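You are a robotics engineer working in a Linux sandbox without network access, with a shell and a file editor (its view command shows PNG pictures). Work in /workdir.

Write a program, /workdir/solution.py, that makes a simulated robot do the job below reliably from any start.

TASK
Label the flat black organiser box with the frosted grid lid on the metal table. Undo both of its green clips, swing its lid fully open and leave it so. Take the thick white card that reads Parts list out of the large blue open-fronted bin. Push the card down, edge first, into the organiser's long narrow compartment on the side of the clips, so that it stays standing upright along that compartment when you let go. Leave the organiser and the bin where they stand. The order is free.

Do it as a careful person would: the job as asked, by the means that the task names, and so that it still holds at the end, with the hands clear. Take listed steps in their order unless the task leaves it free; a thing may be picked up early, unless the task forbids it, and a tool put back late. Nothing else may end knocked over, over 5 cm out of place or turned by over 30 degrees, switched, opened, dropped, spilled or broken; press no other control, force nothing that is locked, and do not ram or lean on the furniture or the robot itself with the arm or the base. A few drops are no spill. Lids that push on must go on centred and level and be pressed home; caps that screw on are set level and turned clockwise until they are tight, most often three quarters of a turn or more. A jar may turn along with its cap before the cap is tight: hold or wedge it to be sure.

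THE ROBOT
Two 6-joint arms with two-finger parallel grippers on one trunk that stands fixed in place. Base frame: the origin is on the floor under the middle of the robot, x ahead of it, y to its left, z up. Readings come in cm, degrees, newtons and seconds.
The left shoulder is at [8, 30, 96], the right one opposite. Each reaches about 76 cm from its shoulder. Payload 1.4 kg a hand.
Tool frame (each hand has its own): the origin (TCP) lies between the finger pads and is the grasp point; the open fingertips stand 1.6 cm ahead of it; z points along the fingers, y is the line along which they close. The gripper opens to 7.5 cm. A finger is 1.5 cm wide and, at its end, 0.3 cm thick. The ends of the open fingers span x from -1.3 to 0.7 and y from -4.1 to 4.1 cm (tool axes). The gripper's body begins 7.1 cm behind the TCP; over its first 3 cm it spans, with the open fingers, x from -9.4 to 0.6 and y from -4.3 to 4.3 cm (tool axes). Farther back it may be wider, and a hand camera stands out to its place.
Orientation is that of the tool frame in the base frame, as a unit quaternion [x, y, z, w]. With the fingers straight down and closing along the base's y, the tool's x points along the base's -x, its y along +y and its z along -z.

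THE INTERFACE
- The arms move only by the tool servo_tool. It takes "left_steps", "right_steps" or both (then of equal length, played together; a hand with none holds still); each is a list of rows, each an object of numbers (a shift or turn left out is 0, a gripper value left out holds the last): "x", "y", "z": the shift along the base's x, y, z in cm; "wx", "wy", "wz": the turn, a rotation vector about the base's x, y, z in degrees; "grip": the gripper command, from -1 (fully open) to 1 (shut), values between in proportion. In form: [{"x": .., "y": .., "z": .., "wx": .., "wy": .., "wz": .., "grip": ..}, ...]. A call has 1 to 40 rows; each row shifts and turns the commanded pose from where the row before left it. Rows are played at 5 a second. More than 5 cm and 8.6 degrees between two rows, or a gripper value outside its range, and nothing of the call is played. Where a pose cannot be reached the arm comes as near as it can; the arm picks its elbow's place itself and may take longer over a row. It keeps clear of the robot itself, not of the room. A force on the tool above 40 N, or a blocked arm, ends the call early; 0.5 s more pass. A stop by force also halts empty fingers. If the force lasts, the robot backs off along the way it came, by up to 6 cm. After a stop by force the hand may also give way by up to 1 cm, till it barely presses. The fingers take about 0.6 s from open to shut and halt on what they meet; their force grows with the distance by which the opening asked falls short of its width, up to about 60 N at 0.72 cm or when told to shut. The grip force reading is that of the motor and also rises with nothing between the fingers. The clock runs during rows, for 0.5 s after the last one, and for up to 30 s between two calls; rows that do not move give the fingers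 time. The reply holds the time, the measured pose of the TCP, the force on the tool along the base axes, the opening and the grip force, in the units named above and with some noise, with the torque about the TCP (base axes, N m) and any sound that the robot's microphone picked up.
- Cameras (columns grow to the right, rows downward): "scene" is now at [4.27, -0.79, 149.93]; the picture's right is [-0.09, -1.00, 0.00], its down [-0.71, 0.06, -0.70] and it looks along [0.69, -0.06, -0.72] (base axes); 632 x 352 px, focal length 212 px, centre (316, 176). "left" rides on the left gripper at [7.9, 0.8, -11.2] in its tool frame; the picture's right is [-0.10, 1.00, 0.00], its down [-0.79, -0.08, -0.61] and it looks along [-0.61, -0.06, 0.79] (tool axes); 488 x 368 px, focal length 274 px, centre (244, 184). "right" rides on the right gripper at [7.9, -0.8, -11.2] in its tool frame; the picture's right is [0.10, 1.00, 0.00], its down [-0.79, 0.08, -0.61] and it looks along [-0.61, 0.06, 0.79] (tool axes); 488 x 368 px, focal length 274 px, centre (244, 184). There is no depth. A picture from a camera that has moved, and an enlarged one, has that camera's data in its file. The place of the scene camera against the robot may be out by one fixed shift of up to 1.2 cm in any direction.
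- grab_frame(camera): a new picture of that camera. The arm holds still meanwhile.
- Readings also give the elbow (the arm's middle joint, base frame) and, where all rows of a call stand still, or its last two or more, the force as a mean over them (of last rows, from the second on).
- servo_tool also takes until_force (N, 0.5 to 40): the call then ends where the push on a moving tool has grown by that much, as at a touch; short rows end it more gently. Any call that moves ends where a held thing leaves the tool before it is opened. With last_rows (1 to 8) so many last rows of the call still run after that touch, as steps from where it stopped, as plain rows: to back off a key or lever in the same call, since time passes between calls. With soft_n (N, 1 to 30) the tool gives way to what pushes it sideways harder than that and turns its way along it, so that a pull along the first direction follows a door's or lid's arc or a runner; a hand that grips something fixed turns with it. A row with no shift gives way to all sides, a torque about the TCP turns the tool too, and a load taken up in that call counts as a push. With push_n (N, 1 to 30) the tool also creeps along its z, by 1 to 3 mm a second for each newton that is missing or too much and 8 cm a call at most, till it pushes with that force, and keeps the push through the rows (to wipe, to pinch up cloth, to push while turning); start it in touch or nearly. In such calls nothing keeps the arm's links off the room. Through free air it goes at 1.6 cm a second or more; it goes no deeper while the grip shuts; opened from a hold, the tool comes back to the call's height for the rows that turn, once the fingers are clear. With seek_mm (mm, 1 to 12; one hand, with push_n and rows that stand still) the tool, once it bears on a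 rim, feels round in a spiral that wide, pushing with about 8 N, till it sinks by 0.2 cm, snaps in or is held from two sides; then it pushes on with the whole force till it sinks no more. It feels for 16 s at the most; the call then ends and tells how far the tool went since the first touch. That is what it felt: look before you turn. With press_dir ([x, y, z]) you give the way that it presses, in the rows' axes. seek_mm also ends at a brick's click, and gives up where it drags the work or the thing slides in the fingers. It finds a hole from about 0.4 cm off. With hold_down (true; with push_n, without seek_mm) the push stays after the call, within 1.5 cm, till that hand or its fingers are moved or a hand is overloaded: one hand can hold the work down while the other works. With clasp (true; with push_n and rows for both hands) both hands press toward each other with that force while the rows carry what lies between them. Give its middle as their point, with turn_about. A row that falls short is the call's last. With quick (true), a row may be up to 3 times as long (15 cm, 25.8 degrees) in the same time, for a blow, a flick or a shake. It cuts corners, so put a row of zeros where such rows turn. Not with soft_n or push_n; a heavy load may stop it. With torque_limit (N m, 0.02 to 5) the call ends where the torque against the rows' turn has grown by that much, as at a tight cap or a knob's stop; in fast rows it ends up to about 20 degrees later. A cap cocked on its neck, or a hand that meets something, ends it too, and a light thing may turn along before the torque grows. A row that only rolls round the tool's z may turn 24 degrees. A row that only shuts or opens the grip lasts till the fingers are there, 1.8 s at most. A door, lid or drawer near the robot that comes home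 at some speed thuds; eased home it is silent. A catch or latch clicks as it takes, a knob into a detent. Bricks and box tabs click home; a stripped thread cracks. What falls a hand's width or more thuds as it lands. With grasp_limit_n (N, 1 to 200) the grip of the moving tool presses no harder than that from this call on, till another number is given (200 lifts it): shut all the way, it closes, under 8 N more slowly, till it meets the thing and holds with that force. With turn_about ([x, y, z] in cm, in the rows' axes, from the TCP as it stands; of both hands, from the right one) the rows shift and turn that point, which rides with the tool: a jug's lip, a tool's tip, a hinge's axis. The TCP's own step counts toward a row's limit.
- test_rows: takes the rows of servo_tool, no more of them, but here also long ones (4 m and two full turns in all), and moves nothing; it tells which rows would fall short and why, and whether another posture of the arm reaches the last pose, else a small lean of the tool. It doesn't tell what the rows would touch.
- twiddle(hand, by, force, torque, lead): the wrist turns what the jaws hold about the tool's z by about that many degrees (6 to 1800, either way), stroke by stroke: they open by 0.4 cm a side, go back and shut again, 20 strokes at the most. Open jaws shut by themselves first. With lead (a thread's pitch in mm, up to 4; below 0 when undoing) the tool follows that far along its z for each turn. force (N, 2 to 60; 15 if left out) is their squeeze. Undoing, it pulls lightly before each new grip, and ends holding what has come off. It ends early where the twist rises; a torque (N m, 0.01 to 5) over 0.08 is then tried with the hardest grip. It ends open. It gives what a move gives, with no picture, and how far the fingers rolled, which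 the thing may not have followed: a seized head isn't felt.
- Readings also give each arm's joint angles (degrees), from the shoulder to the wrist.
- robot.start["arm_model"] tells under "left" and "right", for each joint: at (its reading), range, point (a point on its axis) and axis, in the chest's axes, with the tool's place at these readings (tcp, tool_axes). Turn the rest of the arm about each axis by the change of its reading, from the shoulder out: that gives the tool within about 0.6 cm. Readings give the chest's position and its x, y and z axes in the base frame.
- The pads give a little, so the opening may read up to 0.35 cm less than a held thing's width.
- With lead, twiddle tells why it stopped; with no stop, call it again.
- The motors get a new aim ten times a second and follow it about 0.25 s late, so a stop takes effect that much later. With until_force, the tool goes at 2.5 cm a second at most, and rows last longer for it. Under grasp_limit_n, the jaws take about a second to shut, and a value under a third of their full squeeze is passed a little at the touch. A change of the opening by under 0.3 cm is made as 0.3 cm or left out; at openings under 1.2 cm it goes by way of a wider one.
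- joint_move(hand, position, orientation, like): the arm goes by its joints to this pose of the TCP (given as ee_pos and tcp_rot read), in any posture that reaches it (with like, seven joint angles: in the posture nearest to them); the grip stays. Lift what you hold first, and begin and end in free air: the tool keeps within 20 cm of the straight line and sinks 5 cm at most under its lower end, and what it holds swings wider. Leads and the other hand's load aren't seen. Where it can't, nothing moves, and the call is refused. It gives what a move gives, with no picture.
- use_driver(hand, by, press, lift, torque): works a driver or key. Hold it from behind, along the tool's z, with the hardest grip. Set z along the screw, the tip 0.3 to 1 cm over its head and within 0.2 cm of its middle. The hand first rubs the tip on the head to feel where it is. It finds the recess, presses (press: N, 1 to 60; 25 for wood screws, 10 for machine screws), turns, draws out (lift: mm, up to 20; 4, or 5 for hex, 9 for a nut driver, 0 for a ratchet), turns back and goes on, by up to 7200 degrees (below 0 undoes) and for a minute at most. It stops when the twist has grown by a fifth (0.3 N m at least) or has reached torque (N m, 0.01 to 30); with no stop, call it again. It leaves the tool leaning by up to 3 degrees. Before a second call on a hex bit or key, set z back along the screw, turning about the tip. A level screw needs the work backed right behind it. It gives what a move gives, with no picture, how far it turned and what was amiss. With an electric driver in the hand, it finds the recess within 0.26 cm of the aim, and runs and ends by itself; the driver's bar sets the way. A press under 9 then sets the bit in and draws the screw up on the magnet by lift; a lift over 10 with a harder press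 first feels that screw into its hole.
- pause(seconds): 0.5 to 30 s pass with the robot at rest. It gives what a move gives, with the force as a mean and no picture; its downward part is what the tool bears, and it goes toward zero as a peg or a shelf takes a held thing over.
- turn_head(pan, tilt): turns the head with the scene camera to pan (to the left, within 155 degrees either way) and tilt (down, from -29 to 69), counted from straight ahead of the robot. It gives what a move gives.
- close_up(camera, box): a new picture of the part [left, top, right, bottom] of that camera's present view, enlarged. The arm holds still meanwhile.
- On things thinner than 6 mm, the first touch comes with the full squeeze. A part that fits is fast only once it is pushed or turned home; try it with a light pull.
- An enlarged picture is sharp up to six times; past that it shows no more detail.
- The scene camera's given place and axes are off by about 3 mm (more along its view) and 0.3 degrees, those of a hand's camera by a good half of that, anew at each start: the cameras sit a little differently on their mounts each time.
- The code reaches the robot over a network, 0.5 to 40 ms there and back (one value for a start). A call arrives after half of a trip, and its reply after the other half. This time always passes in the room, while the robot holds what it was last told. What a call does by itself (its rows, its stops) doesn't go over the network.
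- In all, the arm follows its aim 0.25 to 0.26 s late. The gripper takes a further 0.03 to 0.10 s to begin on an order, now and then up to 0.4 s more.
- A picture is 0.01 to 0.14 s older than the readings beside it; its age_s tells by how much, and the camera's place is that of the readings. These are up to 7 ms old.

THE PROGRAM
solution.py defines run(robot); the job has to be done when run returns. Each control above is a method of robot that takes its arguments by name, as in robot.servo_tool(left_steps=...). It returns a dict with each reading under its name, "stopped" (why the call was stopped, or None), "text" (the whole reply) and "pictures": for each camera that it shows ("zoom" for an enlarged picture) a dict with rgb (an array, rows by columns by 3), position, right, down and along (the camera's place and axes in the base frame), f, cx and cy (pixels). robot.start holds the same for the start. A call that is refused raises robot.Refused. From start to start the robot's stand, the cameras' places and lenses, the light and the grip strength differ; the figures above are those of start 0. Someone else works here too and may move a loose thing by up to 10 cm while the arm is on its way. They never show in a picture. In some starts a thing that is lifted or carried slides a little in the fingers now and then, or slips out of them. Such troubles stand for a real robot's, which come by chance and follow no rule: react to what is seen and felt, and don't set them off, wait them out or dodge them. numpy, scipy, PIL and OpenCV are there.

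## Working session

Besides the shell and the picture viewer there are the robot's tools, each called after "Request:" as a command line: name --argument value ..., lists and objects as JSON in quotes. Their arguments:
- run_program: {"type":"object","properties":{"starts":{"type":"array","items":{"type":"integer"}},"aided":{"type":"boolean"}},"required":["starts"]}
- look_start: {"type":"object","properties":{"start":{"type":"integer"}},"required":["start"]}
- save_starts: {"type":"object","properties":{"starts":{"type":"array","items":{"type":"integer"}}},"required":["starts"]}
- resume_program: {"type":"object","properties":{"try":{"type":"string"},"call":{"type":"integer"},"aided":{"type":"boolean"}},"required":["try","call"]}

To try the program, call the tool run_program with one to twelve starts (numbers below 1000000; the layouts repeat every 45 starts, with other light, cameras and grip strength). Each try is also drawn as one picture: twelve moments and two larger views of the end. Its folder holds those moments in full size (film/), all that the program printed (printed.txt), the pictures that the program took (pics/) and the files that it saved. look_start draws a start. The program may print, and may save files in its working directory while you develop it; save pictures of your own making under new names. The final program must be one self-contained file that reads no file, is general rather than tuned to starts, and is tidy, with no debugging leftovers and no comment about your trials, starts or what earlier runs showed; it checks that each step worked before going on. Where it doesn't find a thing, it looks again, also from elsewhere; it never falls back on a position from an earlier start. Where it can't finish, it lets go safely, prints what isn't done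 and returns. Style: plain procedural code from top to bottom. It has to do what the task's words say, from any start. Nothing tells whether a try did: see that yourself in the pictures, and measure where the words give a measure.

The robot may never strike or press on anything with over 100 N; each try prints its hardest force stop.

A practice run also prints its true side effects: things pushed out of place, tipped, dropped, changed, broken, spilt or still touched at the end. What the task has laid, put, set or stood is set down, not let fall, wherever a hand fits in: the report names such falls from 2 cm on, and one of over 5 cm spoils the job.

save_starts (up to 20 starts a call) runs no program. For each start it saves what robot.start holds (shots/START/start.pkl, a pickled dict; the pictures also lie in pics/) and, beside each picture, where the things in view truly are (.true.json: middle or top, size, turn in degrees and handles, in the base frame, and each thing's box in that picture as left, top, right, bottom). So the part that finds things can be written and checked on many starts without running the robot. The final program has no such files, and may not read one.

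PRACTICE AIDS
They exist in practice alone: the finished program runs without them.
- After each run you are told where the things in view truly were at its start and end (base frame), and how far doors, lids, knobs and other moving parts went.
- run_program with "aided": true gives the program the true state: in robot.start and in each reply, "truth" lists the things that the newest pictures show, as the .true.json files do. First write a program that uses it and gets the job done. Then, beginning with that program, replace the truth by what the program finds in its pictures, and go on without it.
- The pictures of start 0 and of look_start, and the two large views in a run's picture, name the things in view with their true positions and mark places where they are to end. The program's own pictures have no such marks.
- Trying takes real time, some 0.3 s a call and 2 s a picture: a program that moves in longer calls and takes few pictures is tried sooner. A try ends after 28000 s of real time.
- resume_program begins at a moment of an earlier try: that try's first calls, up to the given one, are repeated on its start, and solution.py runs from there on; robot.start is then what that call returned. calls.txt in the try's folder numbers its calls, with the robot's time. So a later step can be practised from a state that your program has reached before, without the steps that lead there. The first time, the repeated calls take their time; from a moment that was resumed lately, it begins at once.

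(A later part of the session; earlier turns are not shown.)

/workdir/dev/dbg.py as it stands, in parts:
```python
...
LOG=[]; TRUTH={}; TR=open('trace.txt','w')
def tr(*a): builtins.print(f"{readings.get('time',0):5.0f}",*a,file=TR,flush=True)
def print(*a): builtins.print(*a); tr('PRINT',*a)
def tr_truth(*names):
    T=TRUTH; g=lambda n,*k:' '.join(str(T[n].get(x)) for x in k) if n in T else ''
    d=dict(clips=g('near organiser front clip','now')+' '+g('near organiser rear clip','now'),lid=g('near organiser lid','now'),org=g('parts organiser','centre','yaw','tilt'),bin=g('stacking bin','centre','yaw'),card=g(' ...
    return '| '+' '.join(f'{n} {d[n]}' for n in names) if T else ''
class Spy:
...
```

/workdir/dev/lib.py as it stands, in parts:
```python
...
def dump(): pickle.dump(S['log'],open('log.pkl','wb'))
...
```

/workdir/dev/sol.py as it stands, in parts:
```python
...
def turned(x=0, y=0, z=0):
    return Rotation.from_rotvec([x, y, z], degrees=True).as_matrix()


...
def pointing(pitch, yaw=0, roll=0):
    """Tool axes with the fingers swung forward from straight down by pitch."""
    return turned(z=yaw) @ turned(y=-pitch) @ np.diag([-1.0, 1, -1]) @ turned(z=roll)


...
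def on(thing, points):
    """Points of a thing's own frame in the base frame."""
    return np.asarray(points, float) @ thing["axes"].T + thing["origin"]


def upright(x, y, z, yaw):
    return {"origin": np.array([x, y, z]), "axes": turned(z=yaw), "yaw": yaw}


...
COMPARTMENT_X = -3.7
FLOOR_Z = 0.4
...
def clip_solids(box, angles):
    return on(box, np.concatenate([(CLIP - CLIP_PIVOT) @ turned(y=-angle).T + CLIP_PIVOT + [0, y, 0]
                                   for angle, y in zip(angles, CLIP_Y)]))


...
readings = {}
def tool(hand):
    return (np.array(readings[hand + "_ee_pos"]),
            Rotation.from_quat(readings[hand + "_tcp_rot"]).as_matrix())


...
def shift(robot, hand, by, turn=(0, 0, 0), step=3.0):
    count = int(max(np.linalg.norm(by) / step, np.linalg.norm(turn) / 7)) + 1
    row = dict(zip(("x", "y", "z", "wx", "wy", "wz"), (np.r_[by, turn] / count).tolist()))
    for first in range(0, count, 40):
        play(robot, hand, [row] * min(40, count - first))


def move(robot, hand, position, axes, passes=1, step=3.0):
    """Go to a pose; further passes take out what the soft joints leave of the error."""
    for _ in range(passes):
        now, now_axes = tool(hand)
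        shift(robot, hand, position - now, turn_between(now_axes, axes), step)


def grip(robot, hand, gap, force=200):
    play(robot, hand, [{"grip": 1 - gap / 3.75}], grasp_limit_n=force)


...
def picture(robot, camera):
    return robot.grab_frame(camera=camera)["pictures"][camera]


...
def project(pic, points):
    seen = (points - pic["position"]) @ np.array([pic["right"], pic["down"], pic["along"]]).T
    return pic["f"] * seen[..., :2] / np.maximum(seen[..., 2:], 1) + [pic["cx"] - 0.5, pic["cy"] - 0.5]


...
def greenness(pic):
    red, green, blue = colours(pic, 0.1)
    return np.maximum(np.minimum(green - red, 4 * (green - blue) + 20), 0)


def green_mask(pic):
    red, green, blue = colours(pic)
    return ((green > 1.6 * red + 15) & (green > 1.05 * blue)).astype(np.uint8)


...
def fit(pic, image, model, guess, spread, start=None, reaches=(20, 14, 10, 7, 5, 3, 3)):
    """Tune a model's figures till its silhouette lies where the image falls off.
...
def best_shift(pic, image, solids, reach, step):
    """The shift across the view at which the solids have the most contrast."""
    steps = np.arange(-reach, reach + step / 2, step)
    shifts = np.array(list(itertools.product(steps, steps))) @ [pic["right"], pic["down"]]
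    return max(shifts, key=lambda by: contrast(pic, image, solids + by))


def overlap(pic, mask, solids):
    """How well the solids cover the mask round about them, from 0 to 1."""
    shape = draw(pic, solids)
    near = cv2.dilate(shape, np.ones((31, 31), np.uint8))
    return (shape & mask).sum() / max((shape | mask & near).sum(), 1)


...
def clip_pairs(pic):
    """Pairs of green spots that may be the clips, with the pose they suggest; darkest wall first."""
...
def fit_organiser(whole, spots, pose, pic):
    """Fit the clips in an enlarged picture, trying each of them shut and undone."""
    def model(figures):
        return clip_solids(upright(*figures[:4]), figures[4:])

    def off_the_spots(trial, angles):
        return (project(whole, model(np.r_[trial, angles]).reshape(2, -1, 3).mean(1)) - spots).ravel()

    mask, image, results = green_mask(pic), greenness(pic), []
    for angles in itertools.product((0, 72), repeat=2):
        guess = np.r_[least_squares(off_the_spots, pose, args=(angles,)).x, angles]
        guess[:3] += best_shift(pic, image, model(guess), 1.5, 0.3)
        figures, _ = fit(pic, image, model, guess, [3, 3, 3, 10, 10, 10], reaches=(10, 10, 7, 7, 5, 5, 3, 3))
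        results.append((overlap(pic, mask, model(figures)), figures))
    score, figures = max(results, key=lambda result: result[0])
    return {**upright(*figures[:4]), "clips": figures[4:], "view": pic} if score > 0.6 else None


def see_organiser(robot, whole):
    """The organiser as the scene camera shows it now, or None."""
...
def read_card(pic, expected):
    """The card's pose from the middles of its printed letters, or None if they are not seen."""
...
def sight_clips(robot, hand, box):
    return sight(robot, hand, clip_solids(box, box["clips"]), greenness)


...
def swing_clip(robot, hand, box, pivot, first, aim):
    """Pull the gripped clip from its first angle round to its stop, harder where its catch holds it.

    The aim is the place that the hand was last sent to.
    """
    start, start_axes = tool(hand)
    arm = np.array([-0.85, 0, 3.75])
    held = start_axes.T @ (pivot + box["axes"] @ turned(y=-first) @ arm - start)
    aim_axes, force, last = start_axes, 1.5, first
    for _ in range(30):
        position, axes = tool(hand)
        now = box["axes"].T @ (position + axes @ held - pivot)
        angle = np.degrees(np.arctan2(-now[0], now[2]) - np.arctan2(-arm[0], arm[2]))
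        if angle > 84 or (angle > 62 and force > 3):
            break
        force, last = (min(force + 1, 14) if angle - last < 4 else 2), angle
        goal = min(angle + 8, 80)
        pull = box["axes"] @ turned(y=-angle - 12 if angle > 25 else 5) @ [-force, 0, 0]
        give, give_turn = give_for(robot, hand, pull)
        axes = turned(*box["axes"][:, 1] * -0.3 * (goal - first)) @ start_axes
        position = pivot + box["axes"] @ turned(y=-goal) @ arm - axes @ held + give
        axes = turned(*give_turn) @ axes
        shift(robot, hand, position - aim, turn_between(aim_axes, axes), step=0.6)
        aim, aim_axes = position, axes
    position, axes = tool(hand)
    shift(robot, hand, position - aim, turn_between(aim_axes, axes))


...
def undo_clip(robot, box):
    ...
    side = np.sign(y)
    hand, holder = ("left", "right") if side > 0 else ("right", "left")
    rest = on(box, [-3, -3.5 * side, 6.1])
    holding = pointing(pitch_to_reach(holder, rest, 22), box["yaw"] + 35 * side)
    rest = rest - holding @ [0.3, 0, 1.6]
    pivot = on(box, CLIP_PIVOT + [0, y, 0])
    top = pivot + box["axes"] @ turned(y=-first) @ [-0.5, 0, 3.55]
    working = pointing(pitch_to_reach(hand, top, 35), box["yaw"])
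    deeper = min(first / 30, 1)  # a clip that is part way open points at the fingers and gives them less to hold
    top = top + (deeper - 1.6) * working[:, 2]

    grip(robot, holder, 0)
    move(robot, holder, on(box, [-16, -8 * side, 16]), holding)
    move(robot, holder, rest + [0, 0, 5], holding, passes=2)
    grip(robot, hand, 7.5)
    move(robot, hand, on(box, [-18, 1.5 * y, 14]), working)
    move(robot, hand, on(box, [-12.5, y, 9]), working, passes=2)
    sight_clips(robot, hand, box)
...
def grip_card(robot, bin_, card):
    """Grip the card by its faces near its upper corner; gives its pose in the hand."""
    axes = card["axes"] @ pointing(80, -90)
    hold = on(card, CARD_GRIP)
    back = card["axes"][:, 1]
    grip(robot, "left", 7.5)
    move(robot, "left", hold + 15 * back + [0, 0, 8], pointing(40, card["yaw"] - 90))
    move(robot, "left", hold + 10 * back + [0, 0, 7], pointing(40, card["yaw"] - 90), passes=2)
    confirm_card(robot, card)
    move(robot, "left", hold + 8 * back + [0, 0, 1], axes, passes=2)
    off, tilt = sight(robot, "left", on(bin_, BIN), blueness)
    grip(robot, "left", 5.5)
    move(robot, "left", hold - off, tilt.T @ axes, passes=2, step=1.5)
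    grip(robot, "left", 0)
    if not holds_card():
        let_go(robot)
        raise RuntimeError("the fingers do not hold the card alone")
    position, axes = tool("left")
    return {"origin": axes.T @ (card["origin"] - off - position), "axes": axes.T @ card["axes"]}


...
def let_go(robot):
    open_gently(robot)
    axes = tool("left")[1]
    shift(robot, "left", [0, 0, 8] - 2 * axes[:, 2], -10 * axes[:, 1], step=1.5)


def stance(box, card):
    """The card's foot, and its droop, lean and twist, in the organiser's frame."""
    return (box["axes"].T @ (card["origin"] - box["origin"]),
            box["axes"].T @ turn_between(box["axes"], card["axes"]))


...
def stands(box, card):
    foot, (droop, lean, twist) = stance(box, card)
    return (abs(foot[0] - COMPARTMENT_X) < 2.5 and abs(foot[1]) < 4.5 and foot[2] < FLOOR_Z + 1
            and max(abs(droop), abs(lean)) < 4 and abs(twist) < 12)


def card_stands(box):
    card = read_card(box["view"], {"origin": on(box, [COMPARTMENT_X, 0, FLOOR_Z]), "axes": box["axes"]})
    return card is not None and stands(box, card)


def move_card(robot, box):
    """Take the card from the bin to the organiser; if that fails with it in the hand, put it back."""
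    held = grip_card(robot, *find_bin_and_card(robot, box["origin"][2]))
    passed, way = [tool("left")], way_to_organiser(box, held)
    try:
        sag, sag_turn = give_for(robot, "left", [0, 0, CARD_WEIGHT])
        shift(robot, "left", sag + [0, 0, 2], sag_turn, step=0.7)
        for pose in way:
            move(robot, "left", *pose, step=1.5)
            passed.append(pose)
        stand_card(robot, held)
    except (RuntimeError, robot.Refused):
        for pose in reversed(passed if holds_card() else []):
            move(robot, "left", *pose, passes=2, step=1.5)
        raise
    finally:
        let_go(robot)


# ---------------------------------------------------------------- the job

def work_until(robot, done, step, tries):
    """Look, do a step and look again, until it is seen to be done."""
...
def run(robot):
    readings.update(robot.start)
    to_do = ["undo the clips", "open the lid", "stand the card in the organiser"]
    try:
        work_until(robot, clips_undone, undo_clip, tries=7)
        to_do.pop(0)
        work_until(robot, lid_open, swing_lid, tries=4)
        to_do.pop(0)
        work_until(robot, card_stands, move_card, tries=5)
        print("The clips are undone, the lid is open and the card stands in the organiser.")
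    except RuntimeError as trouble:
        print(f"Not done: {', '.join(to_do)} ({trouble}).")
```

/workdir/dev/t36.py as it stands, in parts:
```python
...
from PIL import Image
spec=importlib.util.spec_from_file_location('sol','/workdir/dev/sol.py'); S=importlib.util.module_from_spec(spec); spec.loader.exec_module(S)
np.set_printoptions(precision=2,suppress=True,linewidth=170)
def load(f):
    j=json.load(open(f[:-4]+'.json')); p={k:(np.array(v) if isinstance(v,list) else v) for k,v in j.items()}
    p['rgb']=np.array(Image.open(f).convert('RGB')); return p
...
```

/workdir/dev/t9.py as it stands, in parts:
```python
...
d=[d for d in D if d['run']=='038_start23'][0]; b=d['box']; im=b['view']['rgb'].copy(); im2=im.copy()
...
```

```bash
cd /workdir; cat > dev/t39.py <<'EOF'
import sys,glob,re,time,itertools,numpy as np
sys.path.insert(0,'/workdir/dev')
from t36 import S,load
from multiprocessing import Pool
def fits(whole,spots,pose,pic,opts):
    def model(f): return S.clip_solids(S.upright(*f[:4]),f[4:])
    def o(t,a): return (S.project(whole,model(np.r_[t,a]).reshape(2,-1,3).mean(1))-spots).ravel()
    mask,image,R=S.green_mask(pic),S.greenness(pic),{}
    for a in itertools.product(opts,repeat=2):
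        g=np.r_[S.least_squares(o,pose,args=(a,)).x,a]
        g[:3]+=S.best_shift(pic,image,model(g),1.5,0.3)
        f,_=S.fit(pic,image,model,g,[3,3,3,10,10,10],reaches=(10,10,7,7,5,5,3,3))
        R[a]=(S.overlap(pic,mask,model(f)),f)
    return R
def do(d):
    T=[l for l in open(d+'/trace.txt') if 'find_organiser' in l]
    fs=sorted(glob.glob(d+'/pics/*.png'))[3:]; out=[]; k=0
    for f in fs:
        cam=f[:-4].split('_')[-1]
        if cam=='scene': whole=load(f)
        elif cam=='zoom' and k<len(T):
            pic=load(f); spots,pose=S.clip_pairs(whole)[0]; t=time.time()
            R=fits(whole,spots,pose,pic,(0,36,72)); t=time.time()-t
            a=max((v for kk,v in R.items() if 36 not in kk),key=lambda r:r[0]); b=max(R.values(),key=lambda r:r[0])
            m=re.search(r'\] (\S+) 0 clips (\S+) (\S+)',T[k]); k+=1
            if m: out.append(f"{d[-9:]} true {m.groups()} old {a[0]:.2f} {a[1][3:].round(1)} new {b[0]:.2f} {b[1][3:].round(1)} {t:.1f}s")
    return out
if __name__=='__main__':
    with Pool(6) as p:
        for o in p.map(do,sorted(glob.glob('/workdir/runs/060*'))+['/workdir/runs/058_start98']): print('\n'.join(o))
EOF
OMP_NUM_THREADS=1 python3 dev/t39.py
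```

```text
_start104 true ('0.0', '0.0', '0.0') old 0.85 [-0.3  1.1  1.1] new 0.85 [-0.3  1.1  1.1] 0.7s
_start104 true ('0.0', '25.9', '0.0') old 0.83 [-0.7 24.4  1.2] new 0.83 [-0.7 24.4  1.2] 1.8s
_start104 true ('0.0', '26.2', '28.3') old 0.86 [-0.4 25.1 26.9] new 0.87 [-0.3 25.6 27. ] 2.3s
_start104 true ('0.0', '75.0', '28.6') old 0.87 [-0.1 75.3 28.2] new 0.87 [-0.1 75.3 28.2] 2.0s
_start104 true ('0.0', '75.0', '75.0') old 0.90 [-0.1 76.1 75.3] new 0.90 [-0.1 76.1 75.3] 1.8s
start4408 true ('0.0', '0.0', '0.0') old 0.91 [-0.  -0.5 -0.7] new 0.91 [-0.  -0.5 -0.7] 2.1s
start4408 true ('0.0', '0.0', '22.4') old 0.93 [-0.   0.1 22.1] new 0.93 [-0.   0.1 22.1] 2.1s
start4408 true ('0.0', '45.1', '22.8') old 0.84 [-2.9 37.  21.7] new 0.85 [-3.  37.5 22.7] 2.7s
start4408 true ('-1.0', '45.8', '0.0') old 0.88 [-0.1 50.1  0.4] new 0.88 [-0.1 50.1  0.4] 2.2s
start4408 true ('-3.0', '46.3', '75.0') old 0.91 [-2.6 49.8 75.4] new 0.91 [-2.6 49.8 75.4] 1.6s
start4408 true ('-4.0', '75.0', '75.0') old 0.92 [-3.6 75.2 75.3] new 0.92 [-3.6 75.2 75.3] 1.2s
0_start57 true ('0.0', '0.0', '0.0') old 0.87 [ 0.1  0.2 -0.3] new 0.87 [ 0.1  0.2 -0.3] 2.2s
0_start57 true ('0.0', '0.0', '24.8') old 0.88 [ 0.4  0.3 22.8] new 0.88 [ 0.4  0.3 22.8] 1.4s
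0_start57 true ('0.0', '32.3', '25.1') old 0.88 [ 0.1 32.  23.5] new 0.88 [ 0.1 32.  23.5] 1.2s
0_start57 true ('0.0', '32.6', '75.0') old 0.90 [ 0.5 34.1 74.7] new 0.90 [ 0.5 34.1 74.7] 1.5s
0_start57 true ('0.0', '74.7', '75.0') old 0.90 [-0.1 74.6 74.6] new 0.90 [-0.1 74.6 74.6] 1.5s
start6610 true ('0.0', '0.0', '0.0') old 0.89 [0.2 0.8 0.5] new 0.89 [0.3 1.4 0.6] 1.4s
start6610 true ('0.0', '0.0', '28.2') old 0.91 [ 0.4  0.9 29.4] new 0.91 [ 0.4  0.9 29.4] 1.8s
start6610 true ('0.0', '59.1', '28.6') old 0.82 [-3.7 60.7 45.1] new 0.92 [ 0.1 60.  30.2] 1.4s
start6610 true ('0.0', '59.5', '75.0') old 0.91 [-0.  60.1 75.7] new 0.91 [-0.  60.1 75.7] 2.7s
start6610 true ('0.0', '75.0', '75.0') old 0.92 [-0.  75.2 75.4] new 0.92 [-0.  75.2 75.4] 2.2s
0_start70 true ('0.0', '0.0', '0.0') old 0.87 [0.4 0.5 0.9] new 0.87 [0.4 0.5 0.9] 2.2s
0_start70 true ('0.0', '42.8', '0.0') old 0.85 [ 0.5 43.9  0.2] new 0.85 [ 0.4 43.2  0.1] 1.4s
0_start70 true ('0.0', '43.2', '38.1') old 0.90 [-0.8 44.9 44.4] new 0.92 [ 0.4 43.2 38.2] 1.4s
0_start70 true ('0.0', '43.5', '75.0') old 0.93 [ 0.4 44.  74.9] new 0.93 [ 0.4 44.  74.9] 1.2s
0_start70 true ('0.0', '75.0', '75.0') old 0.89 [ 0.3 75.4 75.5] new 0.89 [ 0.3 75.4 75.5] 2.6s
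0_start91 true ('0.0', '0.0', '0.0') old 0.89 [ 0.2 -0.6  0.1] new 0.89 [ 0.2 -0.6  0.1] 2.2s
0_start91 true ('0.0', '25.3', '0.0') old 0.90 [-0.2 24.5 -0.5] new 0.90 [-0.2 24.5 -0.5] 2.2s
0_start91 true ('0.0', '25.5', '0.0') old 0.87 [-0.3 24.1  0.2] new 0.88 [-0.2 24.6 -0.5] 2.0s
0_start91 true ('0.0', '25.7', '23.9') old 0.91 [ 0.3 25.5 22.1] new 0.94 [ 0.1 26.1 23.1] 1.3s
0_start91 true ('0.0', '26.1', '75.0') old 0.87 [ 0.1 25.3 76.3] new 0.90 [ 0.1 25.7 74.8] 1.8s
0_start91 true ('0.0', '75.0', '75.0') old 0.92 [ 0.2 75.2 74.5] new 0.92 [ 0.2 75.2 74.5] 1.1s
0_start96 true ('0.0', '0.0', '0.0') old 0.90 [ 0.1  0.  -0.6] new 0.90 [ 0.3  0.9 -0.6] 0.9s
0_start96 true ('0.0', '0.0', '37.5') old 0.90 [ 1.3 -0.8 32.9] new 0.91 [ 0.2 -0.2 37.3] 1.6s
0_start96 true ('0.0', '42.7', '37.8') old 0.83 [-1.4 46.8 46.3] new 0.90 [ 0.3 41.7 35.3] 1.1s
0_start96 true ('0.0', '43.1', '74.8') old 0.89 [ 0.6 45.6 75. ] new 0.92 [-0.2 42.6 74.6] 0.9s
0_start96 true ('-1.0', '75.0', '75.0') old 0.89 [-0.5 74.7 74.6] new 0.89 [-0.5 74.7 74.6] 1.2s
0_start98 true ('0.0', '0.0', '0.0') old 0.90 [0.1 0.6 0.2] new 0.90 [0.1 0.6 0.2] 1.9s
0_start98 true ('0.0', '0.0', '28.3') old 0.92 [ 0.3 -0.6 27.1] new 0.92 [ 0.1 -0.6 27.7] 1.4s
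0_start98 true ('0.0', '22.2', '28.6') old 0.91 [ 0.5 22.1 26.8] new 0.92 [ 0.3 22.8 27.9] 0.9s
0_start98 true ('0.0', '75.0', '28.9') old 0.92 [ 0.1 74.6 27.8] new 0.92 [ 0.1 74.6 27.8] 0.7s
0_start98 true ('0.0', '75.0', '72.3') old 0.93 [ 0.1 74.6 73. ] new 0.93 [ 0.1 74.6 73. ] 0.6s
8_start98 true ('0.0', '0.0', '0.0') old 0.90 [0.1 0.6 0.2] new 0.90 [0.1 0.6 0.2] 1.8s
8_start98 true ('0.0', '0.0', '75.0') old 0.90 [ 0.2 -0.5 73.9] new 0.90 [ 0.2 -0.5 73.9] 1.0s
8_start98 true ('0.0', '43.8', '75.0') old 0.88 [ 1.4 48.9 74.2] new 0.88 [ 1.4 48.9 74.2] 1.0s
8_start98 true ('0.0', '44.1', '75.0') old 0.88 [ 1.3 48.8 73.9] new 0.90 [-0.1 43.6 73.8] 0.8s
8_start98 true ('0.0', '44.4', '75.0') old 0.87 [ 1.3 49.1 73.9] new 0.87 [ 1.3 49.1 73.9] 0.6s
8_start98 true ('0.0', '44.7', '75.0') old 0.88 [ 1.1 49.1 74.4] new 0.88 [ 1.1 49.1 74.4] 0.6s
8_start98 true ('0.0', '48.1', '75.0') old 0.90 [ 0.8 49.4 75.2] new 0.90 [ 0.8 49.4 75.2] 0.6s
8_start98 true ('1.0', '48.8', '75.0') old 0.91 [ 0.9 49.1 74.9] new 0.91 [ 0.9 49.1 74.9] 0.6s
```

```bash
cd /workdir; python3 - <<'EOF'
s=open('dev/sol.py').read()
def rep(a,b):
    global s
    assert s.count(a)==1,a
    s=s.replace(a,b)
rep('trying each of them shut and undone."""','trying each of them shut, half open and undone."""')
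rep('itertools.product((0, 72), repeat=2)','itertools.product((0, 36, 72), repeat=2)')
rep('''        if angle > 84 or (angle > 62 and force > 3):
''','''        if angle > 84 or force > (3 if angle > 62 else 13):
''')
rep('(min(force + 1, 14) if angle - last < 4 else 2)','(force + 1 if angle - last < 4 else 2)')
rep('''    deeper = min(first / 30, 1)  # a clip that is part way open points at the fingers and gives them less to hold
''','''    deeper = np.clip((first - 15) / 25, 0, 1)  # a half-open clip points at the fingers and offers less to hold
''')
open('dev/sol.py','w').write(s)
EOF
ls -d runs/*start89 runs/*start57; for d in runs/*start89; do echo $d; tail -1 $d/trace.txt | cut -c1-260; done
```

```text
runs/032_start57
runs/044_start89
runs/045_start89
runs/050_start57
runs/050_start89
runs/051_start89
runs/052_start89
runs/060_start57
runs/044_start89
runs/045_start89
  185 END | org [49.3, -9.9, 87.5] 1.0 0 clips 75.0 73.5 lid 105.0 bin [51.0, 22.0, 91.2] -90.0 card [45.9, -10.9, 93.6] 180.0 0 [85.4, 101.9]
runs/050_start89
  190 END | org [49.3, -10.0, 87.5] 1.0 0 clips 75.0 75.0 lid 105.0 bin [51.0, 22.0, 91.2] -90.0 card [46.4, -10.7, 93.6] -179.0 0 [85.4, 101.9]
runs/051_start89
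  208 PRINT 56 (array([-6.61, -0.99,  1.38]), array([-0.6 , 60.95, -1.35]))
runs/052_start89
  236 PRINT False | card [53.9, -10.6, 90.6] -178.0 56 [85.4, 95.7] org [53.7, -9.7, 87.5] 2.0 0tail: cannot open 'runs/044_start89/trace.txt' for reading: No such file or directory
```

View /workdir/runs/044_start89/film.png

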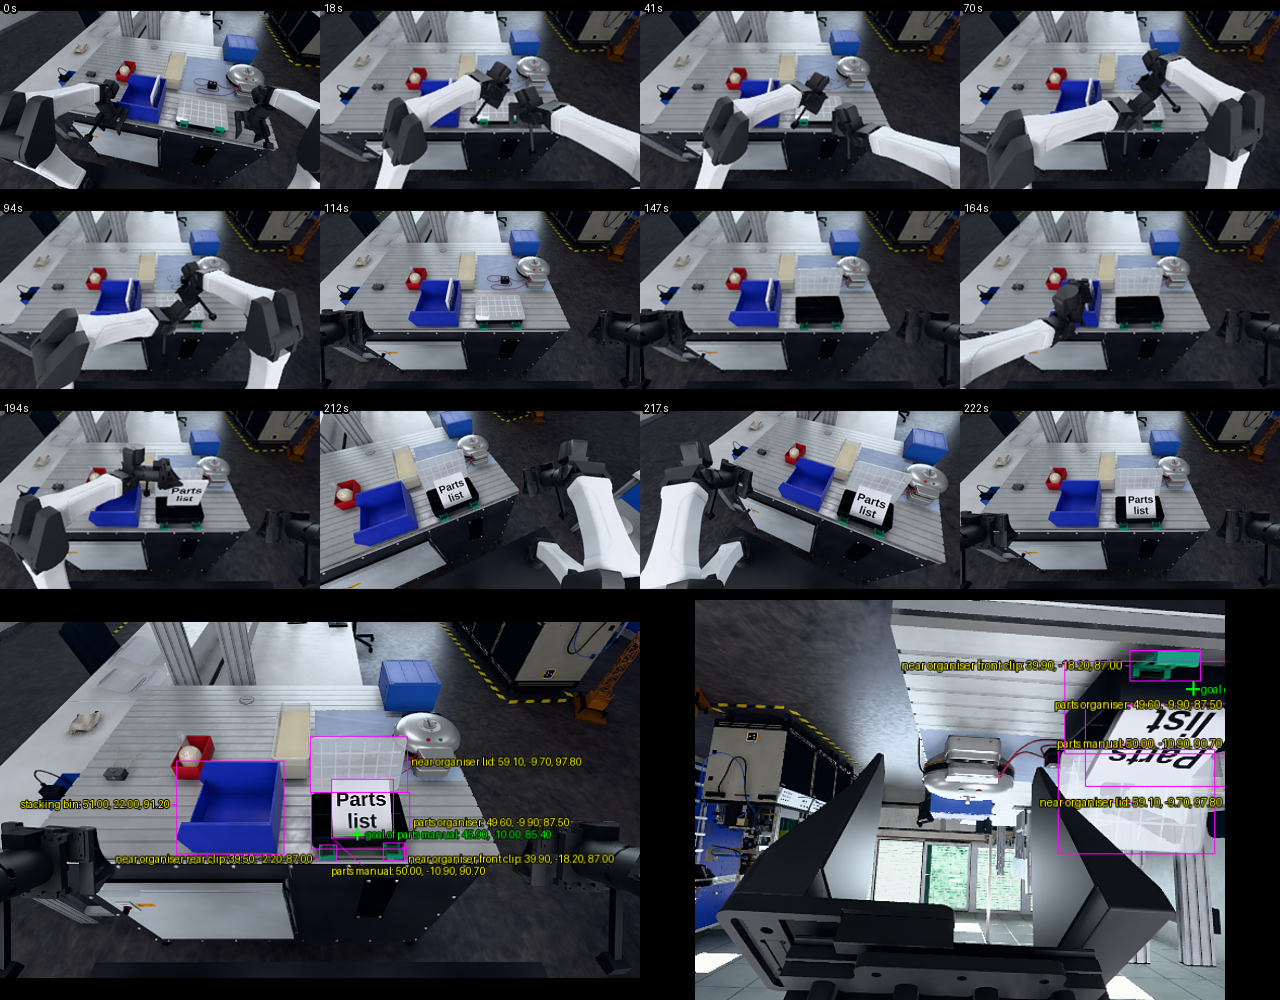

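```bash
cd /workdir; cat runs/044_start89/printed.txt; tail -30 runs/044_start89/calls.txt | tr '\n' ';'; ls runs/044_start89/film runs/044_start89/pics | tail -40 | tr '\n' ' '; cat runs/051_start89/trace.txt | cut -c1-200; cat dev/t33.py
```

```text
Looking again: the left hand was stopped: stopped in row 2 (left hand): the held thing left the tool; the commanded pose is now the measured one
Looking again: the left hand was stopped: stopped in row 3 (left hand): the held thing left the tool; the commanded pose is now the measured one
Looking again: no card was found standing in the bin
Looking again: no card was found standing in the bin
Not done: stand the card in the organiser (no tries are left).
184 208.2 s grab_frame;185 208.2 s close_up;186 208.6 s grab_frame;187 208.6 s close_up;188 210.2 s turn_head;189 210.2 s grab_frame;190 210.2 s close_up;191 212.1 s turn_head;192 212.1 s grab_frame;193 212.2 s close_up;194 213.7 s turn_head;195 213.7 s grab_frame;196 213.8 s close_up;197 215.2 s turn_head;198 215.3 s grab_frame;199 215.3 s close_up;200 215.7 s grab_frame;201 215.7 s close_up;202 217.3 s turn_head;203 217.3 s grab_frame;204 217.3 s close_up;205 219.2 s turn_head;206 219.2 s grab_frame;207 219.3 s close_up;208 220.9 s turn_head;209 220.9 s grab_frame;210 220.9 s close_up;211 222.4 s turn_head;212 222.4 s grab_frame;213 222.4 s close_up;214_scene.json 214_scene.png 215_zoom.json 215_zoom.png 217_scene.json 217_scene.png 218_zoom.json 218_zoom.png 220_scene.json 220_scene.png 221_zoom.json 221_zoom.png 223_scene.json 223_scene.png 224_zoom.json 224_zoom.png 226_scene.json 226_scene.png 227_zoom.json 227_zoom.png 228_scene.json 228_scene.png 229_zoom.json 229_zoom.png 231_scene.json 231_scene.png 232_zoom.json 232_zoom.png 234_scene.json 234_scene.png 235_zoom.json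 235_zoom.png 237_scene.json 237_scene.png 238_zoom.json 238_zoom.png 240_scene.json 240_scene.png 241_zoom.json 241_zoom.png   208 find_organiser [49.3  -9.71 84.96] 1.3 [75.55 75.71] | org [49.6, -9.9, 87.5] 1.0 0 clips 75.0 75.0 lid 105.0
  208 PRINT {'name': 'parts manual', 'centre': [50.0, -10.9, 90.7], 'size': [1.2, 15.0, 16.5], 'yaw': -179.0, 'tilt': 59, 'foot_top_z': [85.9, 95.4]}
  208 PRINT {'name': 'parts organiser', 'centre': [49.6, -9.9, 87.5], 'size': [14.8, 24.0, 5.0], 'yaw': 1.0, 'tilt': 0, 'foot_top_z': [85.0, 90.0]}
  208 PRINT {'name': 'near organiser lid', 'centre': [59.1, -9.7, 97.8], 'handles': [[61.1, -9.7, 104.9]], 'moves': 'turns', 'axis': [-0.02, 1.0, 0.0], 'pivot': [56.9, -9.8, 90.3], 'now': 105.0, 'shut
  208 stance [-6.61 -0.99  1.38] [-0.6  60.95 -1.35] | card [50.0, -10.9, 90.7] -179.0 59 [85.9, 95.4]
  208 PRINT 0 (array([-6.61, -0.99,  1.38]), array([-0.6 , 60.95, -1.35]))
  208 stance [-4.97 -1.52 -0.48] [ -8.97  42.7  -15.32] | card [50.0, -10.9, 90.7] -179.0 59 [85.9, 95.4]
  208 PRINT 20 (array([-4.97, -1.52, -0.48]), array([ -8.97,  42.7 , -15.32]))
  208 stance [-4.97 -1.52 -0.48] [ -8.97  42.7  -15.32] | card [50.0, -10.9, 90.7] -179.0 59 [85.9, 95.4]
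  208 PRINT 35 (array([-4.97, -1.52, -0.48]), array([ -8.97,  42.7 , -15.32]))
  208 stance [-6.61 -0.99  1.38] [-0.6  60.95 -1.35] | card [50.0, -10.9, 90.7] -179.0 59 [85.9, 95.4]
  208 PRINT 45 (array([-6.61, -0.99,  1.38]), array([-0.6 , 60.95, -1.35]))
  208 stance [-6.61 -0.99  1.38] [-0.6  60.95 -1.35] | card [50.0, -10.9, 90.7] -179.0 59 [85.9, 95.4]
  208 PRINT 56 (array([-6.61, -0.99,  1.38]), array([-0.6 , 60.95, -1.35]))

_play=play
def play(robot,hand,rows,**o):
    _play(robot,hand,rows,**o)
    by=[f.function for f in inspect.stack(0)[1:6]]
    if 'undo_clip' in by and 'touch_down' not in by:
        box=BOX[0]; p,a=tool('right'); h,_=tool('left')
        tr('P',hand[0],[b for b in by if b not in('shift','w')][0][:10].ljust(10),'R',box['axes'].T@(p+a@[0,0,1.6]-box['origin']),readings['right_finger_gap'],readings['right_force'],'Lz',h[2],readings['left_force'][2],tr_truth('clips','org'))
BOX=[None]
def run(robot):
    robot=Spy(robot); readings.update(robot.start)
    box=BOX[0]=find_organiser(robot)
    _sw=swing_clip
    def sw(robot,hand,*a):
        picture(robot,hand); _sw(robot,hand,*a); picture(robot,hand)
    globals()['swing_clip']=sw
    undo_clip(robot,box)
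    find_organiser(robot)
```

```bash
cd /workdir; cat dev/force_drop.py; for d in runs/053* runs/054* runs/049* ; do echo $d; tail -1 $d/trace.txt | cut -c1-260; cat $d/printed.txt | cut -c1-140; done; echo; grep -l 'left hand): the held thing left' runs/*/printed.txt; cat dev/kin.py | head -50
```

```text
_lc=lift_card; CNT=[0]
def lift_card(robot):
    CNT[0]+=1
    if CNT[0]<=2:
        position, axes = tool("left")
        sag, sag_turn = give_for(robot, "left", [0, 0, CARD_WEIGHT])
        shift(robot, "left", sag + [0, 0, 2], sag_turn, step=0.7)
        for height in (4, (7,11)[CNT[0]-1]):
            move(robot, "left", position + [0, 0, height], axes, step=1.5)
        grip(robot,'left',1.6); robot.pause(seconds=1); grip(robot,'left',0)
        raise RuntimeError('forced')
    return _lc(robot)
runs/053_start0
  283 END | org [49.2, -5.0, 87.5] 1.0 0 clips 75.0 75.0 lid 105.0 bin [51.0, 27.0, 91.2] -90.0 card [46.3, -5.0, 93.6] -178.0 0 [85.4, 101.9]
Looking again: forced
Looking again: forced
The clips are undone, the lid is open and the card stands in the organiser.
runs/053_start1
  288 END | org [54.4, -14.8, 87.5] 1.0 0 clips 75.0 75.0 lid 105.0 bin [56.0, 17.0, 91.2] -90.0 card [51.2, -15.5, 93.6] -178.0 0 [85.4, 101.9]
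Looking again: forced
Looking again: forced
The clips are undone, the lid is open and the card stands in the organiser.
runs/053_start3
  291 END | org [59.9, -9.8, 87.5] 2.0 0 clips 75.0 75.0 lid 105.0 bin [61.0, 22.0, 91.2] -90.0 card [56.6, -10.2, 93.6] -178.0 0 [85.4, 101.9]
Looking again: forced
Looking again: forced
The clips are undone, the lid is open and the card stands in the organiser.
runs/054_start100
The clips are undone, the lid is open and the card stands in the organiser.
runs/054_start101
The clips are undone, the lid is open and the card stands in the organiser.
runs/054_start102
The clips are undone, the lid is open and the card stands in the organiser.
runs/054_start103
The clips are undone, the lid is open and the card stands in the organiser.
runs/054_start104
Looking again: the left hand was stopped: stopped in row 2 (left hand): the held thing left the tool; the commanded pose is now the measured
The clips are undone, the lid is open and the card stands in the organiser.
runs/054_start93
The clips are undone, the lid is open and the card stands in the organiser.
runs/054_start94
The clips are undone, the lid is open and the card stands in the organiser.
runs/054_start95
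The clips are undone, the lid is open and the card stands in the organiser.
runs/054_start96
The clips are undone, the lid is open and the card stands in the organiser.
runs/054_start97
The clips are undone, the lid is open and the card stands in the organiser.
runs/054_start98
Looking again: the right hand was stopped: stopped in row 3 (right hand): the held thing left the tool; the commanded pose is now the measur
The clips are undone, the lid is open and the card stands in the organiser.
runs/054_start99
The clips are undone, the lid is open and the card stands in the organiser.
runs/049_start70
12 4.72 7.6 38.5 [40.18, -12.58, 92.22] [-4.6, -2.5, 5.1]
18 4.26 13.7 39.8 [40.15, -12.74, 92.23] [-4.5, -2.8, 4.9]
24 3.98 21.8 40.5 [40.17, -12.91, 92.25] [-2.5, 0.8, 7.7]

runs/020_start3/printed.txt
runs/029_start8/printed.txt
runs/031_start47/printed.txt
runs/032_start52/printed.txt
runs/032_start57/printed.txt
runs/036_start24/printed.txt
runs/043_start70/printed.txt
runs/044_start83/printed.txt
runs/044_start89/printed.txt
runs/045_start89/printed.txt
runs/050_start47/printed.txt
runs/054_start104/printed.txt
import numpy as np, pickle
from scipy.spatial.transform import Rotation as Rot
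from scipy.optimize import least_squares
D=pickle.load(open('/workdir/shots/0/start.pkl','rb'))
AM=D['arm_model']; CH=np.array([0,0,96.])
def fk(hand,q,links=False,am=AM):
    m=am[hand]; R=np.eye(3); t=np.zeros(3); pts=[]
    for i in range(7):
        a=np.array(m['axis'][i]); p=np.array(m['point'][i])
        pts.append(R@p+t+CH)
        if np.linalg.norm(a)<.5: continue
        Ri=Rot.from_rotvec(a/np.linalg.norm(a)*np.radians(q[i]-m['at'][i])).as_matrix()
        t=t+R@(p-Ri@p); R=R@Ri
    P=R@np.array(m['tcp'])+t+CH; M=R@np.array(m['tool_axes']).T
    return (P,M,pts) if links else (P,M)
IDX=[0,1,3,4,5,6]
def ik(hand,P,M,q0=None):
    m=AM[hand]; rg=np.array(m['range'])[IDX]
    q0=np.array(m['at'] if q0 is None else q0,float)
    def f(x):
        q=np.zeros(7); q[IDX]=x
        p,R=fk(hand,q)
        return np.r_[p-P, 20*Rot.from_matrix(R@M.T).as_rotvec()]
    s=least_squares(f,np.clip(q0[IDX],rg[:,0]+.1,rg[:,1]-.1),bounds=(rg[:,0],rg[:,1]))
    q=np.zeros(7); q[IDX]=s.x
    return q,np.linalg.norm(s.fun)
DOWN=np.diag([-1.,1,-1])
def ori(pitch=0,yaw=0,roll=0):
    "pitch>0: fingers tilt forward; then yaw about base z; roll about tool z"
    return Rot.from_euler('z',yaw,degrees=True).as_matrix()@Rot.from_euler('y',-pitch,degrees=True).as_matrix()@DOWN@Rot.from_euler('z',roll,degrees=True).as_matrix()
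if __name__=='__main__':
    np.set_printoptions(precision=1,suppress=True,linewidth=150)
    print(fk('right',[24.5, 33.7, 0.0, 58.1, 87.4, 89.3, 23.7]))
    print('card pick, left')
    for x,y in ((51,18.9),(56,8.9),(61,13.9)):
        for pit in (0,20,30,40,50,60):
            for dx in (0,-4):
                print(x,y,pit,dx,[ (z,round(ik('left',np.array([x+dx,y,z]),ori(pit))[1],1)) for z in (99,106,113,116)])
    print('card place, left')
    for x,y in ((43,-5),(48,-15),(53,-10)):
        for pit in (0,20,30,40,50,60):
            print(x,y,pit,[ (z,round(ik('left',np.array([x,y,z]),ori(pit,-90))[1],1)) for z in (99,106,113,116)], ik('left',np.array([x,y,106]),ori(pit,-90))[0])tail: cannot open 'runs/054_start100/trace.txt' for reading: No such file or directory
tail: cannot open 'runs/054_start101/trace.txt' for reading: No such file or directory
tail: cannot open 'runs/054_start102/trace.txt' for reading: No such file or directory
tail: cannot open 'runs/054_start103/trace.txt' for reading: No such file or directory
tail: cannot open 'runs/054_start104/trace.txt' for reading: No such file or directory
tail: cannot open 'runs/054_start93/trace.txt' for reading: No such file or directory
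tail: cannot open 'runs/054_start94/trace.txt' for reading: No such file or directory
tail: cannot open 'runs/054_start95/trace.txt' for reading: No such file or directory
tail: cannot open 'runs/054_start96/trace.txt' for reading: No such file or directory
tail: cannot open 'runs/054_start97/trace.txt' for reading: No such file or directory
tail: cannot open 'runs/054_start98/trace.txt' for reading: No such file or directory
tail: cannot open 'runs/054_start99/trace.txt' for reading: No such file or directory
tail: cannot open 'runs/049_start70/trace.txt' for reading: No such file or directory
```

```bash
cd /workdir; for r in 020_start3 029_start8 031_start47 032_start52 032_start57 036_start24 043_start70 044_start83 045_start89 050_start47; do echo "== $r"; cat runs/$r/printed.txt | cut -c1-130 | head -5; [ -f runs/$r/trace.txt ] && grep -B2 -A1 'left hand): the held thing left' runs/$r/trace.txt | grep -v PRINT | cut -c1-190 | head -7; done
```

```text
== 020_start3
box [58.55 -9.6  85.85] 0.4 [-0.67 -0.52]
TRUE t5.5 clips[0.0][0.0] lid[-0.0] org[[59.0, -10.0, 87.5], 0.0, 0] card[[61.0, 13.9, 93.6], -90.0, 0, [85.4, 101.9]]
sight right [-0.47 -0.14  0.16  1.47  1.84  0.12] 0.9707317073170731
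NOTE t 25.7 stops so far: 1 stopped in row 25 (left hand): the arm was blocked (hand on something outside); the commanded pose is 
the left hand was stopped: stopped in row 25 (left hand): the arm was blocked (hand on something outside); the commanded pose is n
== 029_start8
Looking again: the left hand was stopped: stopped in row 4 (left hand): the held thing left the tool; the commanded pose is now th
The clips are undone, the lid is open and the card stands in the organiser.
  159    . [58.32, 13.61, 104.95] 1.15 | card [61.2, 13.6, 97.4] -90.0 0 [89.1, 105.7]
  160 JUMP parts manual [61.2, 13.6, 97.4] -> [59.1, 13.4, 93.6] -89.0 0 L [58.68, 13.46, 111.54] R [26.86, -37.89, 104.3]
  160 NOTE ['take_card'] stopped in row 4 (left hand): the held thing left the tool; the commanded pose is now the measured one
  160    . [58.68, 13.46, 111.54] 0.0 | card [59.1, 13.4, 93.6] -89.0 0 [85.4, 101.9]
  169 find_organiser [ 59.1  -10.33  85.8 ] -0.4 [73.22 75.  ] | org [59.1, -10.0, 87.5] 0.0 0 clips 73.4 75.0 lid 105.0
== 031_start47
Looking again: the left hand was stopped: stopped in row 6 (left hand): the held thing left the tool; the commanded pose is now th
The clips are undone, the lid is open and the card stands in the organiser.
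  148    . [52.97, 12.86, 101.97] 5.5 
  149    . [53.02, 12.86, 102.12] 1.15 
  150 NOTE ['lift_card'] stopped in row 6 (left hand): the held thing left the tool; the commanded pose is now the measured one
  150    . [53.54, 12.66, 105.34] 0.0 
--
  154    . [53.54, 12.68, 105.36] 7.46 
  156    . [53.66, 12.68, 112.62] 7.46 
== 032_start52
Looking again: the left hand was stopped: stopped in row 6 (left hand): the held thing left the tool; the commanded pose is now th
The clips are undone, the lid is open and the card stands in the organiser.
  144    . [53.2, 13.21, 101.9] 5.48 
  145    . [53.29, 13.35, 101.89] 1.16 
  146 NOTE ['lift_card'] stopped in row 6 (left hand): the held thing left the tool; the commanded pose is now the measured one
  146    . [53.7, 13.2, 105.0] 0.0 
--
  150    . [53.66, 13.17, 104.93] 7.47 
  151    . [53.8, 13.07, 112.18] 7.47 
== 032_start57
Looking again: the left hand was stopped: stopped in row 1 (left hand): the held thing left the tool; the commanded pose is now th
Looking again: the left hand was stopped: stopped in row 2 (left hand): the held thing left the tool; the commanded pose is now th
Looking again: the left hand was stopped: stopped in row 6 (left hand): the held thing left the tool; the commanded pose is now th
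Looking again: no card was found standing in the bin
Looking again: no card was found standing in the bin
   32    , left 9 4  [4.8, -2.7, 3.1]
   33    , left 31 2  [2.9, -1.8, 2.2]
   33 NOTE ['swing_clip'] stopped in row 1 (left hand): the held thing left the tool; the commanded pose is now the measured one
   48 find_organiser [53.29 -9.86 85.31] 0.1 [ 0.05 17.09] 
--
  185    . [52.76, 13.77, 100.65] 1.17 
  186    . [53.05, 13.63, 102.2] 1.17 
== 036_start24
Looking again: the left hand was stopped: stopped in row 2 (left hand): the held thing left the tool; the commanded pose is now th
The clips are undone, the lid is open and the card stands in the organiser.
  161    . [49.18, 13.17, 102.13] 1.15 | card [51.2, 13.0, 95.3] -89.0 1 [87.0, 103.6]
  163 JUMP parts manual [51.2, 13.0, 95.3] -> [49.4, 13.2, 93.7] -90.0 1 L [49.37, 13.13, 105.4] R [26.66, -38.24, 104.11]
  163 NOTE ['lift_card'] stopped in row 2 (left hand): the held thing left the tool; the commanded pose is now the measured one
  163    . [49.37, 13.13, 105.4] 0.0 | card [49.4, 13.2, 93.7] -90.0 1 [85.4, 101.9]
--
  166    . [49.35, 13.05, 105.47] 7.5 | card [49.4, 13.1, 93.6] -90.0 0 [85.4, 101.9]
  167    . [49.44, 13.11, 112.69] 7.5 | card [49.4, 13.1, 93.6] -90.0 0 [85.4, 101.9]
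== 043_start70
Looking again: the left hand was stopped: stopped in row 3 (left hand): the held thing left the tool; the commanded pose is now th
The clips are undone, the lid is open and the card stands in the organiser.
== 044_start83
Looking again: the left hand was stopped: stopped in row 2 (left hand): the held thing left the tool; the commanded pose is now th
The clips are undone, the lid is open and the card stands in the organiser.
== 045_start89
Looking again: the left hand was stopped: stopped in row 1 (left hand): the held thing left the tool; the commanded pose is now th
The clips are undone, the lid is open and the card stands in the organiser.
  173    . [46.66, -6.44, 105.75] 1.16 | card [45.6, -11.0, 100.2] -180.0 1 [92.0, 108.5] [26, 28, 0, 87, -8, 27, -10] | bin [51.0, 22.0, 91.2] -90.0
  174 JUMP parts manual [45.6, -11.0, 100.2] -> [45.9, -10.9, 93.6] 180.0 0 L [46.99, -6.36, 105.79] R [26.85, -38.13, 103.71]
  174 NOTE ['stand_card'] stopped in row 1 (left hand): the held thing left the tool; the commanded pose is now the measured one
  174    . [46.99, -6.36, 105.79] 0.0 | card [45.9, -10.9, 93.6] 180.0 0 [85.4, 101.9] [26, 28, 0, 87, -10, 26, -9] | bin [51.0, 22.0, 91.2] -90.0
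--
  177    . [46.96, -6.4, 105.78] 7.5 | card [45.9, -10.9, 93.6] 180.0 0 [85.4, 101.9] [26, 28, 0, 87, -10, 26, -9] | bin [51.0, 22.0, 91.2] -90.0
  178    . [47.08, -6.49, 112.88] 7.5 | card [45.9, -10.9, 93.6] 180.0 0 [85.4, 101.9] [26, 28, 0, 71, 8, 26, -9] | bin [51.0, 22.0, 91.2] -90.0
== 050_start47
Looking again: the left hand was stopped: stopped in row 6 (left hand): the held thing left the tool; the commanded pose is now th
The clips are undone, the lid is open and the card stands in the organiser.
  164    . [53.15, 13.0, 102.23] 5.5 | card [56.0, 13.9, 93.6] -90.0 0 [85.4, 101.9] [28, 9, 0, 124, -34, 116, 4] | bin [56.0, 22.0, 91.2] -90.0
  165    . [53.1, 13.02, 102.16] 1.15 | card [56.0, 13.2, 93.7] -92.0 0 [85.4, 101.9] [28, 9, 0, 124, -34, 116, 4] | bin [56.0, 22.0, 91.2] -90.0
  166 NOTE ['move_card'] stopped in row 6 (left hand): the held thing left the tool; the commanded pose is now the measured one
  166    . [53.63, 12.68, 104.99] 0.0 | card [56.0, 13.1, 93.6] -92.0 0 [85.4, 101.9] [28, 7, 0, 120, -30, 116, 4] | bin [56.0, 22.0, 91.2] -90.0
--
  170    . [53.65, 12.69, 104.99] 7.49 | card [56.0, 13.1, 93.6] -92.0 0 [85.4, 101.9] [28, 7, 0, 120, -30, 116, 4] | bin [56.0, 22.0, 91.2] -90.0
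  171    . [51.82, 12.76, 112.5] 7.49 | card [56.0, 13.1, 93.6] -92.0 0 [85.4, 101.9] [30, 0, 0, 120, -32, 118, -1] | bin [56.0, 22.0, 91.2] -90.0
```

```bash
cd /workdir; cp dev/sol.py dev/sol_060.py; python3 - <<'EOF'
s=open('dev/sol.py').read()
def rep(a,b):
    global s
    assert s.count(a)==1,a
    s=s.replace(a,b)
rep('''abs(foot[0] - COMPARTMENT_X) < 2.5 and abs(foot[1]) < 4.5 and foot[2] < FLOOR_Z + 1
''','''abs(foot[0] - COMPARTMENT_X) < 3.5 and abs(foot[1]) < 4.5 and foot[2] < FLOOR_Z + 1
''')
rep('''def move_card(robot, box):
''','''def fallen_card(box):
    """The card if it lies back over the divider with its foot in the compartment, or None."""
    for lean in (55, 30):
        card = read_card(box["view"], {"origin": on(box, [COMPARTMENT_X - 2, 0, 1]),
                                       "axes": box["axes"] @ turned(y=lean)})
        if card:
            foot, (droop, lean, twist) = stance(box, card)
            if abs(foot[0] - COMPARTMENT_X) < 4 and foot[2] < 2.5 and 4 < lean < 66 and np.hypot(droop, twist) < 12:
                return card
    return None


def raise_card(robot, box, card):
    """Reach under a fallen card's edge with one finger and tip it forward till it stands."""
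    axes = pointing(80, box["yaw"] + 80, 60)
    finger = axes @ [-0.3, -3.75, 1.6]
    grip(robot, "right", 7.5)
    move(robot, "right", on(box, [-13, -17, 7]) - finger, axes, passes=2)
    off, tilt = sight_clips(robot, "right", box)

    def finger_to(point, passes=1, step=1.0):
        move(robot, "right", point - finger - off, tilt.T @ axes, passes, step)

    finger_to(on(card, [1.7, -15, 13.3]) + [0, 0, 2], step=2)
    finger_to(on(card, [1.7, -9, 13.3]), passes=2)
    try:
        finger_to(on(card, [1.7, -5.8, 13.3]), passes=2, step=0.5)
        for lean in np.r_[np.linspace(stance(box, card)[1][1], 10, 6), 8:-9:-2]:
            finger_to(card["origin"] + box["axes"] @ turned(y=lean) @ [1.7, -5.8, 13.3], step=0.7)
            seen = lean < 10 and see_organiser(robot, picture(robot, "scene"))
            if seen and card_stands(seen):
                break
    finally:
        shift(robot, "right", box["axes"] @ [1, 0, 0], step=0.5)
        shift(robot, "right", box["axes"] @ [0, -7, 1], step=1.5)


def move_card(robot, box):
''')
rep('''# ---------------------------------------------------------------- the job
''','''def place_card(robot, box):
    card = fallen_card(box)
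    if card:
        raise_card(robot, box, card)
    else:
        move_card(robot, box)


# ---------------------------------------------------------------- the job
''')
s=s.replace('''        let_go(robot)


def place_card''','''        let_go(robot)


def place_card''')
rep('card_stands, move_card, tries=5','card_stands, place_card, tries=5')
open('dev/sol.py','w').write(s)
EOF
cat > dev/t40.py <<'EOF'

_play=play
def play(robot,hand,rows,**o):
    _play(robot,hand,rows,**o)
    by=[f.function for f in inspect.stack(0)[1:6]]
    if 'raise_card' in by:
        p,a=tool('right'); o=np.array(TRUTH['parts organiser']['centre'])-[0,0,2.5] if 'parts organiser' in TRUTH else 0
        tr('P',p+a@[-0.3,-3.75,1.6]-o,readings['right_force'],[round(a) for a in readings['right_joint angles']],tr_truth('card','org'))
def run(robot):
    robot=Spy(robot); readings.update(robot.start)
    try: work_until(robot, card_stands, place_card, tries=2)
    except RuntimeError as e: print('GAVE UP',e)
    finally: tr('END',tr_truth('org','clips','lid','card')); pickle.dump(LOG,open('log.pkl','wb'))
EOF
cat dev/sol.py dev/dbg.py dev/t40.py > solution.py; grep -n 'servo' runs/044_start89/calls.txt | tail -3
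```

```text
181:181 202.6 s servo_tool
182:182 204.3 s servo_tool
183:183 208.2 s servo_tool
```

Request:
resume_program --try "044_start89" --call 185 --aided true

```text
start 89: the program ran to its end; ended at 266 s after 50 calls; force stops 0; side effects: none; picture: runs/061_start89/film.png
truly, at the start (base frame, cm): near organiser front clip middle [40.7, -18.0, 89.3], turned to 0.0 degrees (shut 0.0, open 75.0); near organiser rear clip middle [40.7, -2.0, 89.3], turned to 0.0 degrees (shut 0.0, open 75.0); near organiser lid middle [48.6, -10.0, 90.4], turned to -0.0 degrees (shut 0.0, open 105.0); parts manual middle [51.0, 13.9, 93.6], turned -90.0 degrees; parts organiser middle [49.0, -10.0, 87.5], turned 0.0 degrees; stacking bin middle [51.0, 22.0, 91.2], turned -90.0 degrees; front pull cord middle [68.7, -17.5, 86.1]; lid pull block middle [73.5, -16.2, 86.8], turned -90.0 degrees; rear pull cord middle [75.5, -16.0, 86.2]; waffle iron lid middle [79.5, -34.6, 92.5], turned to -0.0 degrees (shut 0.0, open 100.0); waffle iron middle [79.9, -34.6, 87.7], turned -90.0 degrees; browning dial middle [80.5, -34.6, 95.4], turned to 0.0 degrees (shut 0.0, open 240.0); cabinet latch middle [37.6, 59.7, 59.5], turned to -0.0 degrees (shut 0.0, open 90.0); round flask middle [71.8, 39.5, 91.8], turned -90.0 degrees; control cabinet door middle [38.0, 37.1, 47.0], turned to 0.0 degrees (shut 0.0, open 115.0); paper towel middle [82.8, -34.0, 85.0], its own corners [[65.8, -23.0, 85.0], [65.8, -45.0, 85.0], [99.8, -45.0, 85.0], [99.8, -23.0, 85.0]], 100% lying open
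truly, at the end (base frame, cm): near organiser front clip middle [41.2, -17.8, 87.0], turned to 75.0 degrees (shut 0.0, open 75.0); near organiser rear clip middle [39.5, -1.9, 87.0], turned to 75.0 degrees (shut 0.0, open 75.0); near organiser lid middle [59.6, -7.8, 97.8], turned to 105.0 degrees (shut 0.0, open 105.0); parts manual middle [43.8, -9.8, 93.6], turned -174.0 degrees; near organiser compartment top [46.4, -9.2, 85.4], turned 6.0 degrees; stacking bin middle [51.0, 22.0, 91.2], turned -90.0 degrees; parts organiser middle [50.1, -8.8, 87.5], turned 6.0 degrees
truly, parts that move: near organiser front clip turns from 0 (shut) to 75 (open) degrees: 0 at the start, 0 to 75 on the way, 75 at the end; near organiser rear clip turns from 0 (shut) to 75 (open) degrees: 0 at the start, 0 to 75 on the way, 75 at the end; near organiser lid turns from 0 (shut) to 105 (open) degrees: -0 at the start, -0 to 105 on the way, 105 at the end; waffle iron lid turns from 0 (shut) to 100 (open) degrees: -0 at the start, -0 to -0 on the way, -0 at the end; browning dial turns from 0 (shut) to 240 (open) degrees: 0 at the start, 0 to 0 on the way, 0 at the end; cabinet latch turns from 0 (shut) to 90 (open) degrees: -0 at the start, -0 to -0 on the way, -0 at the end; control cabinet door turns from 0 (shut) to 115 (open) degrees: 0 at the start, 0 to 0 on the way, 0 at the end
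```

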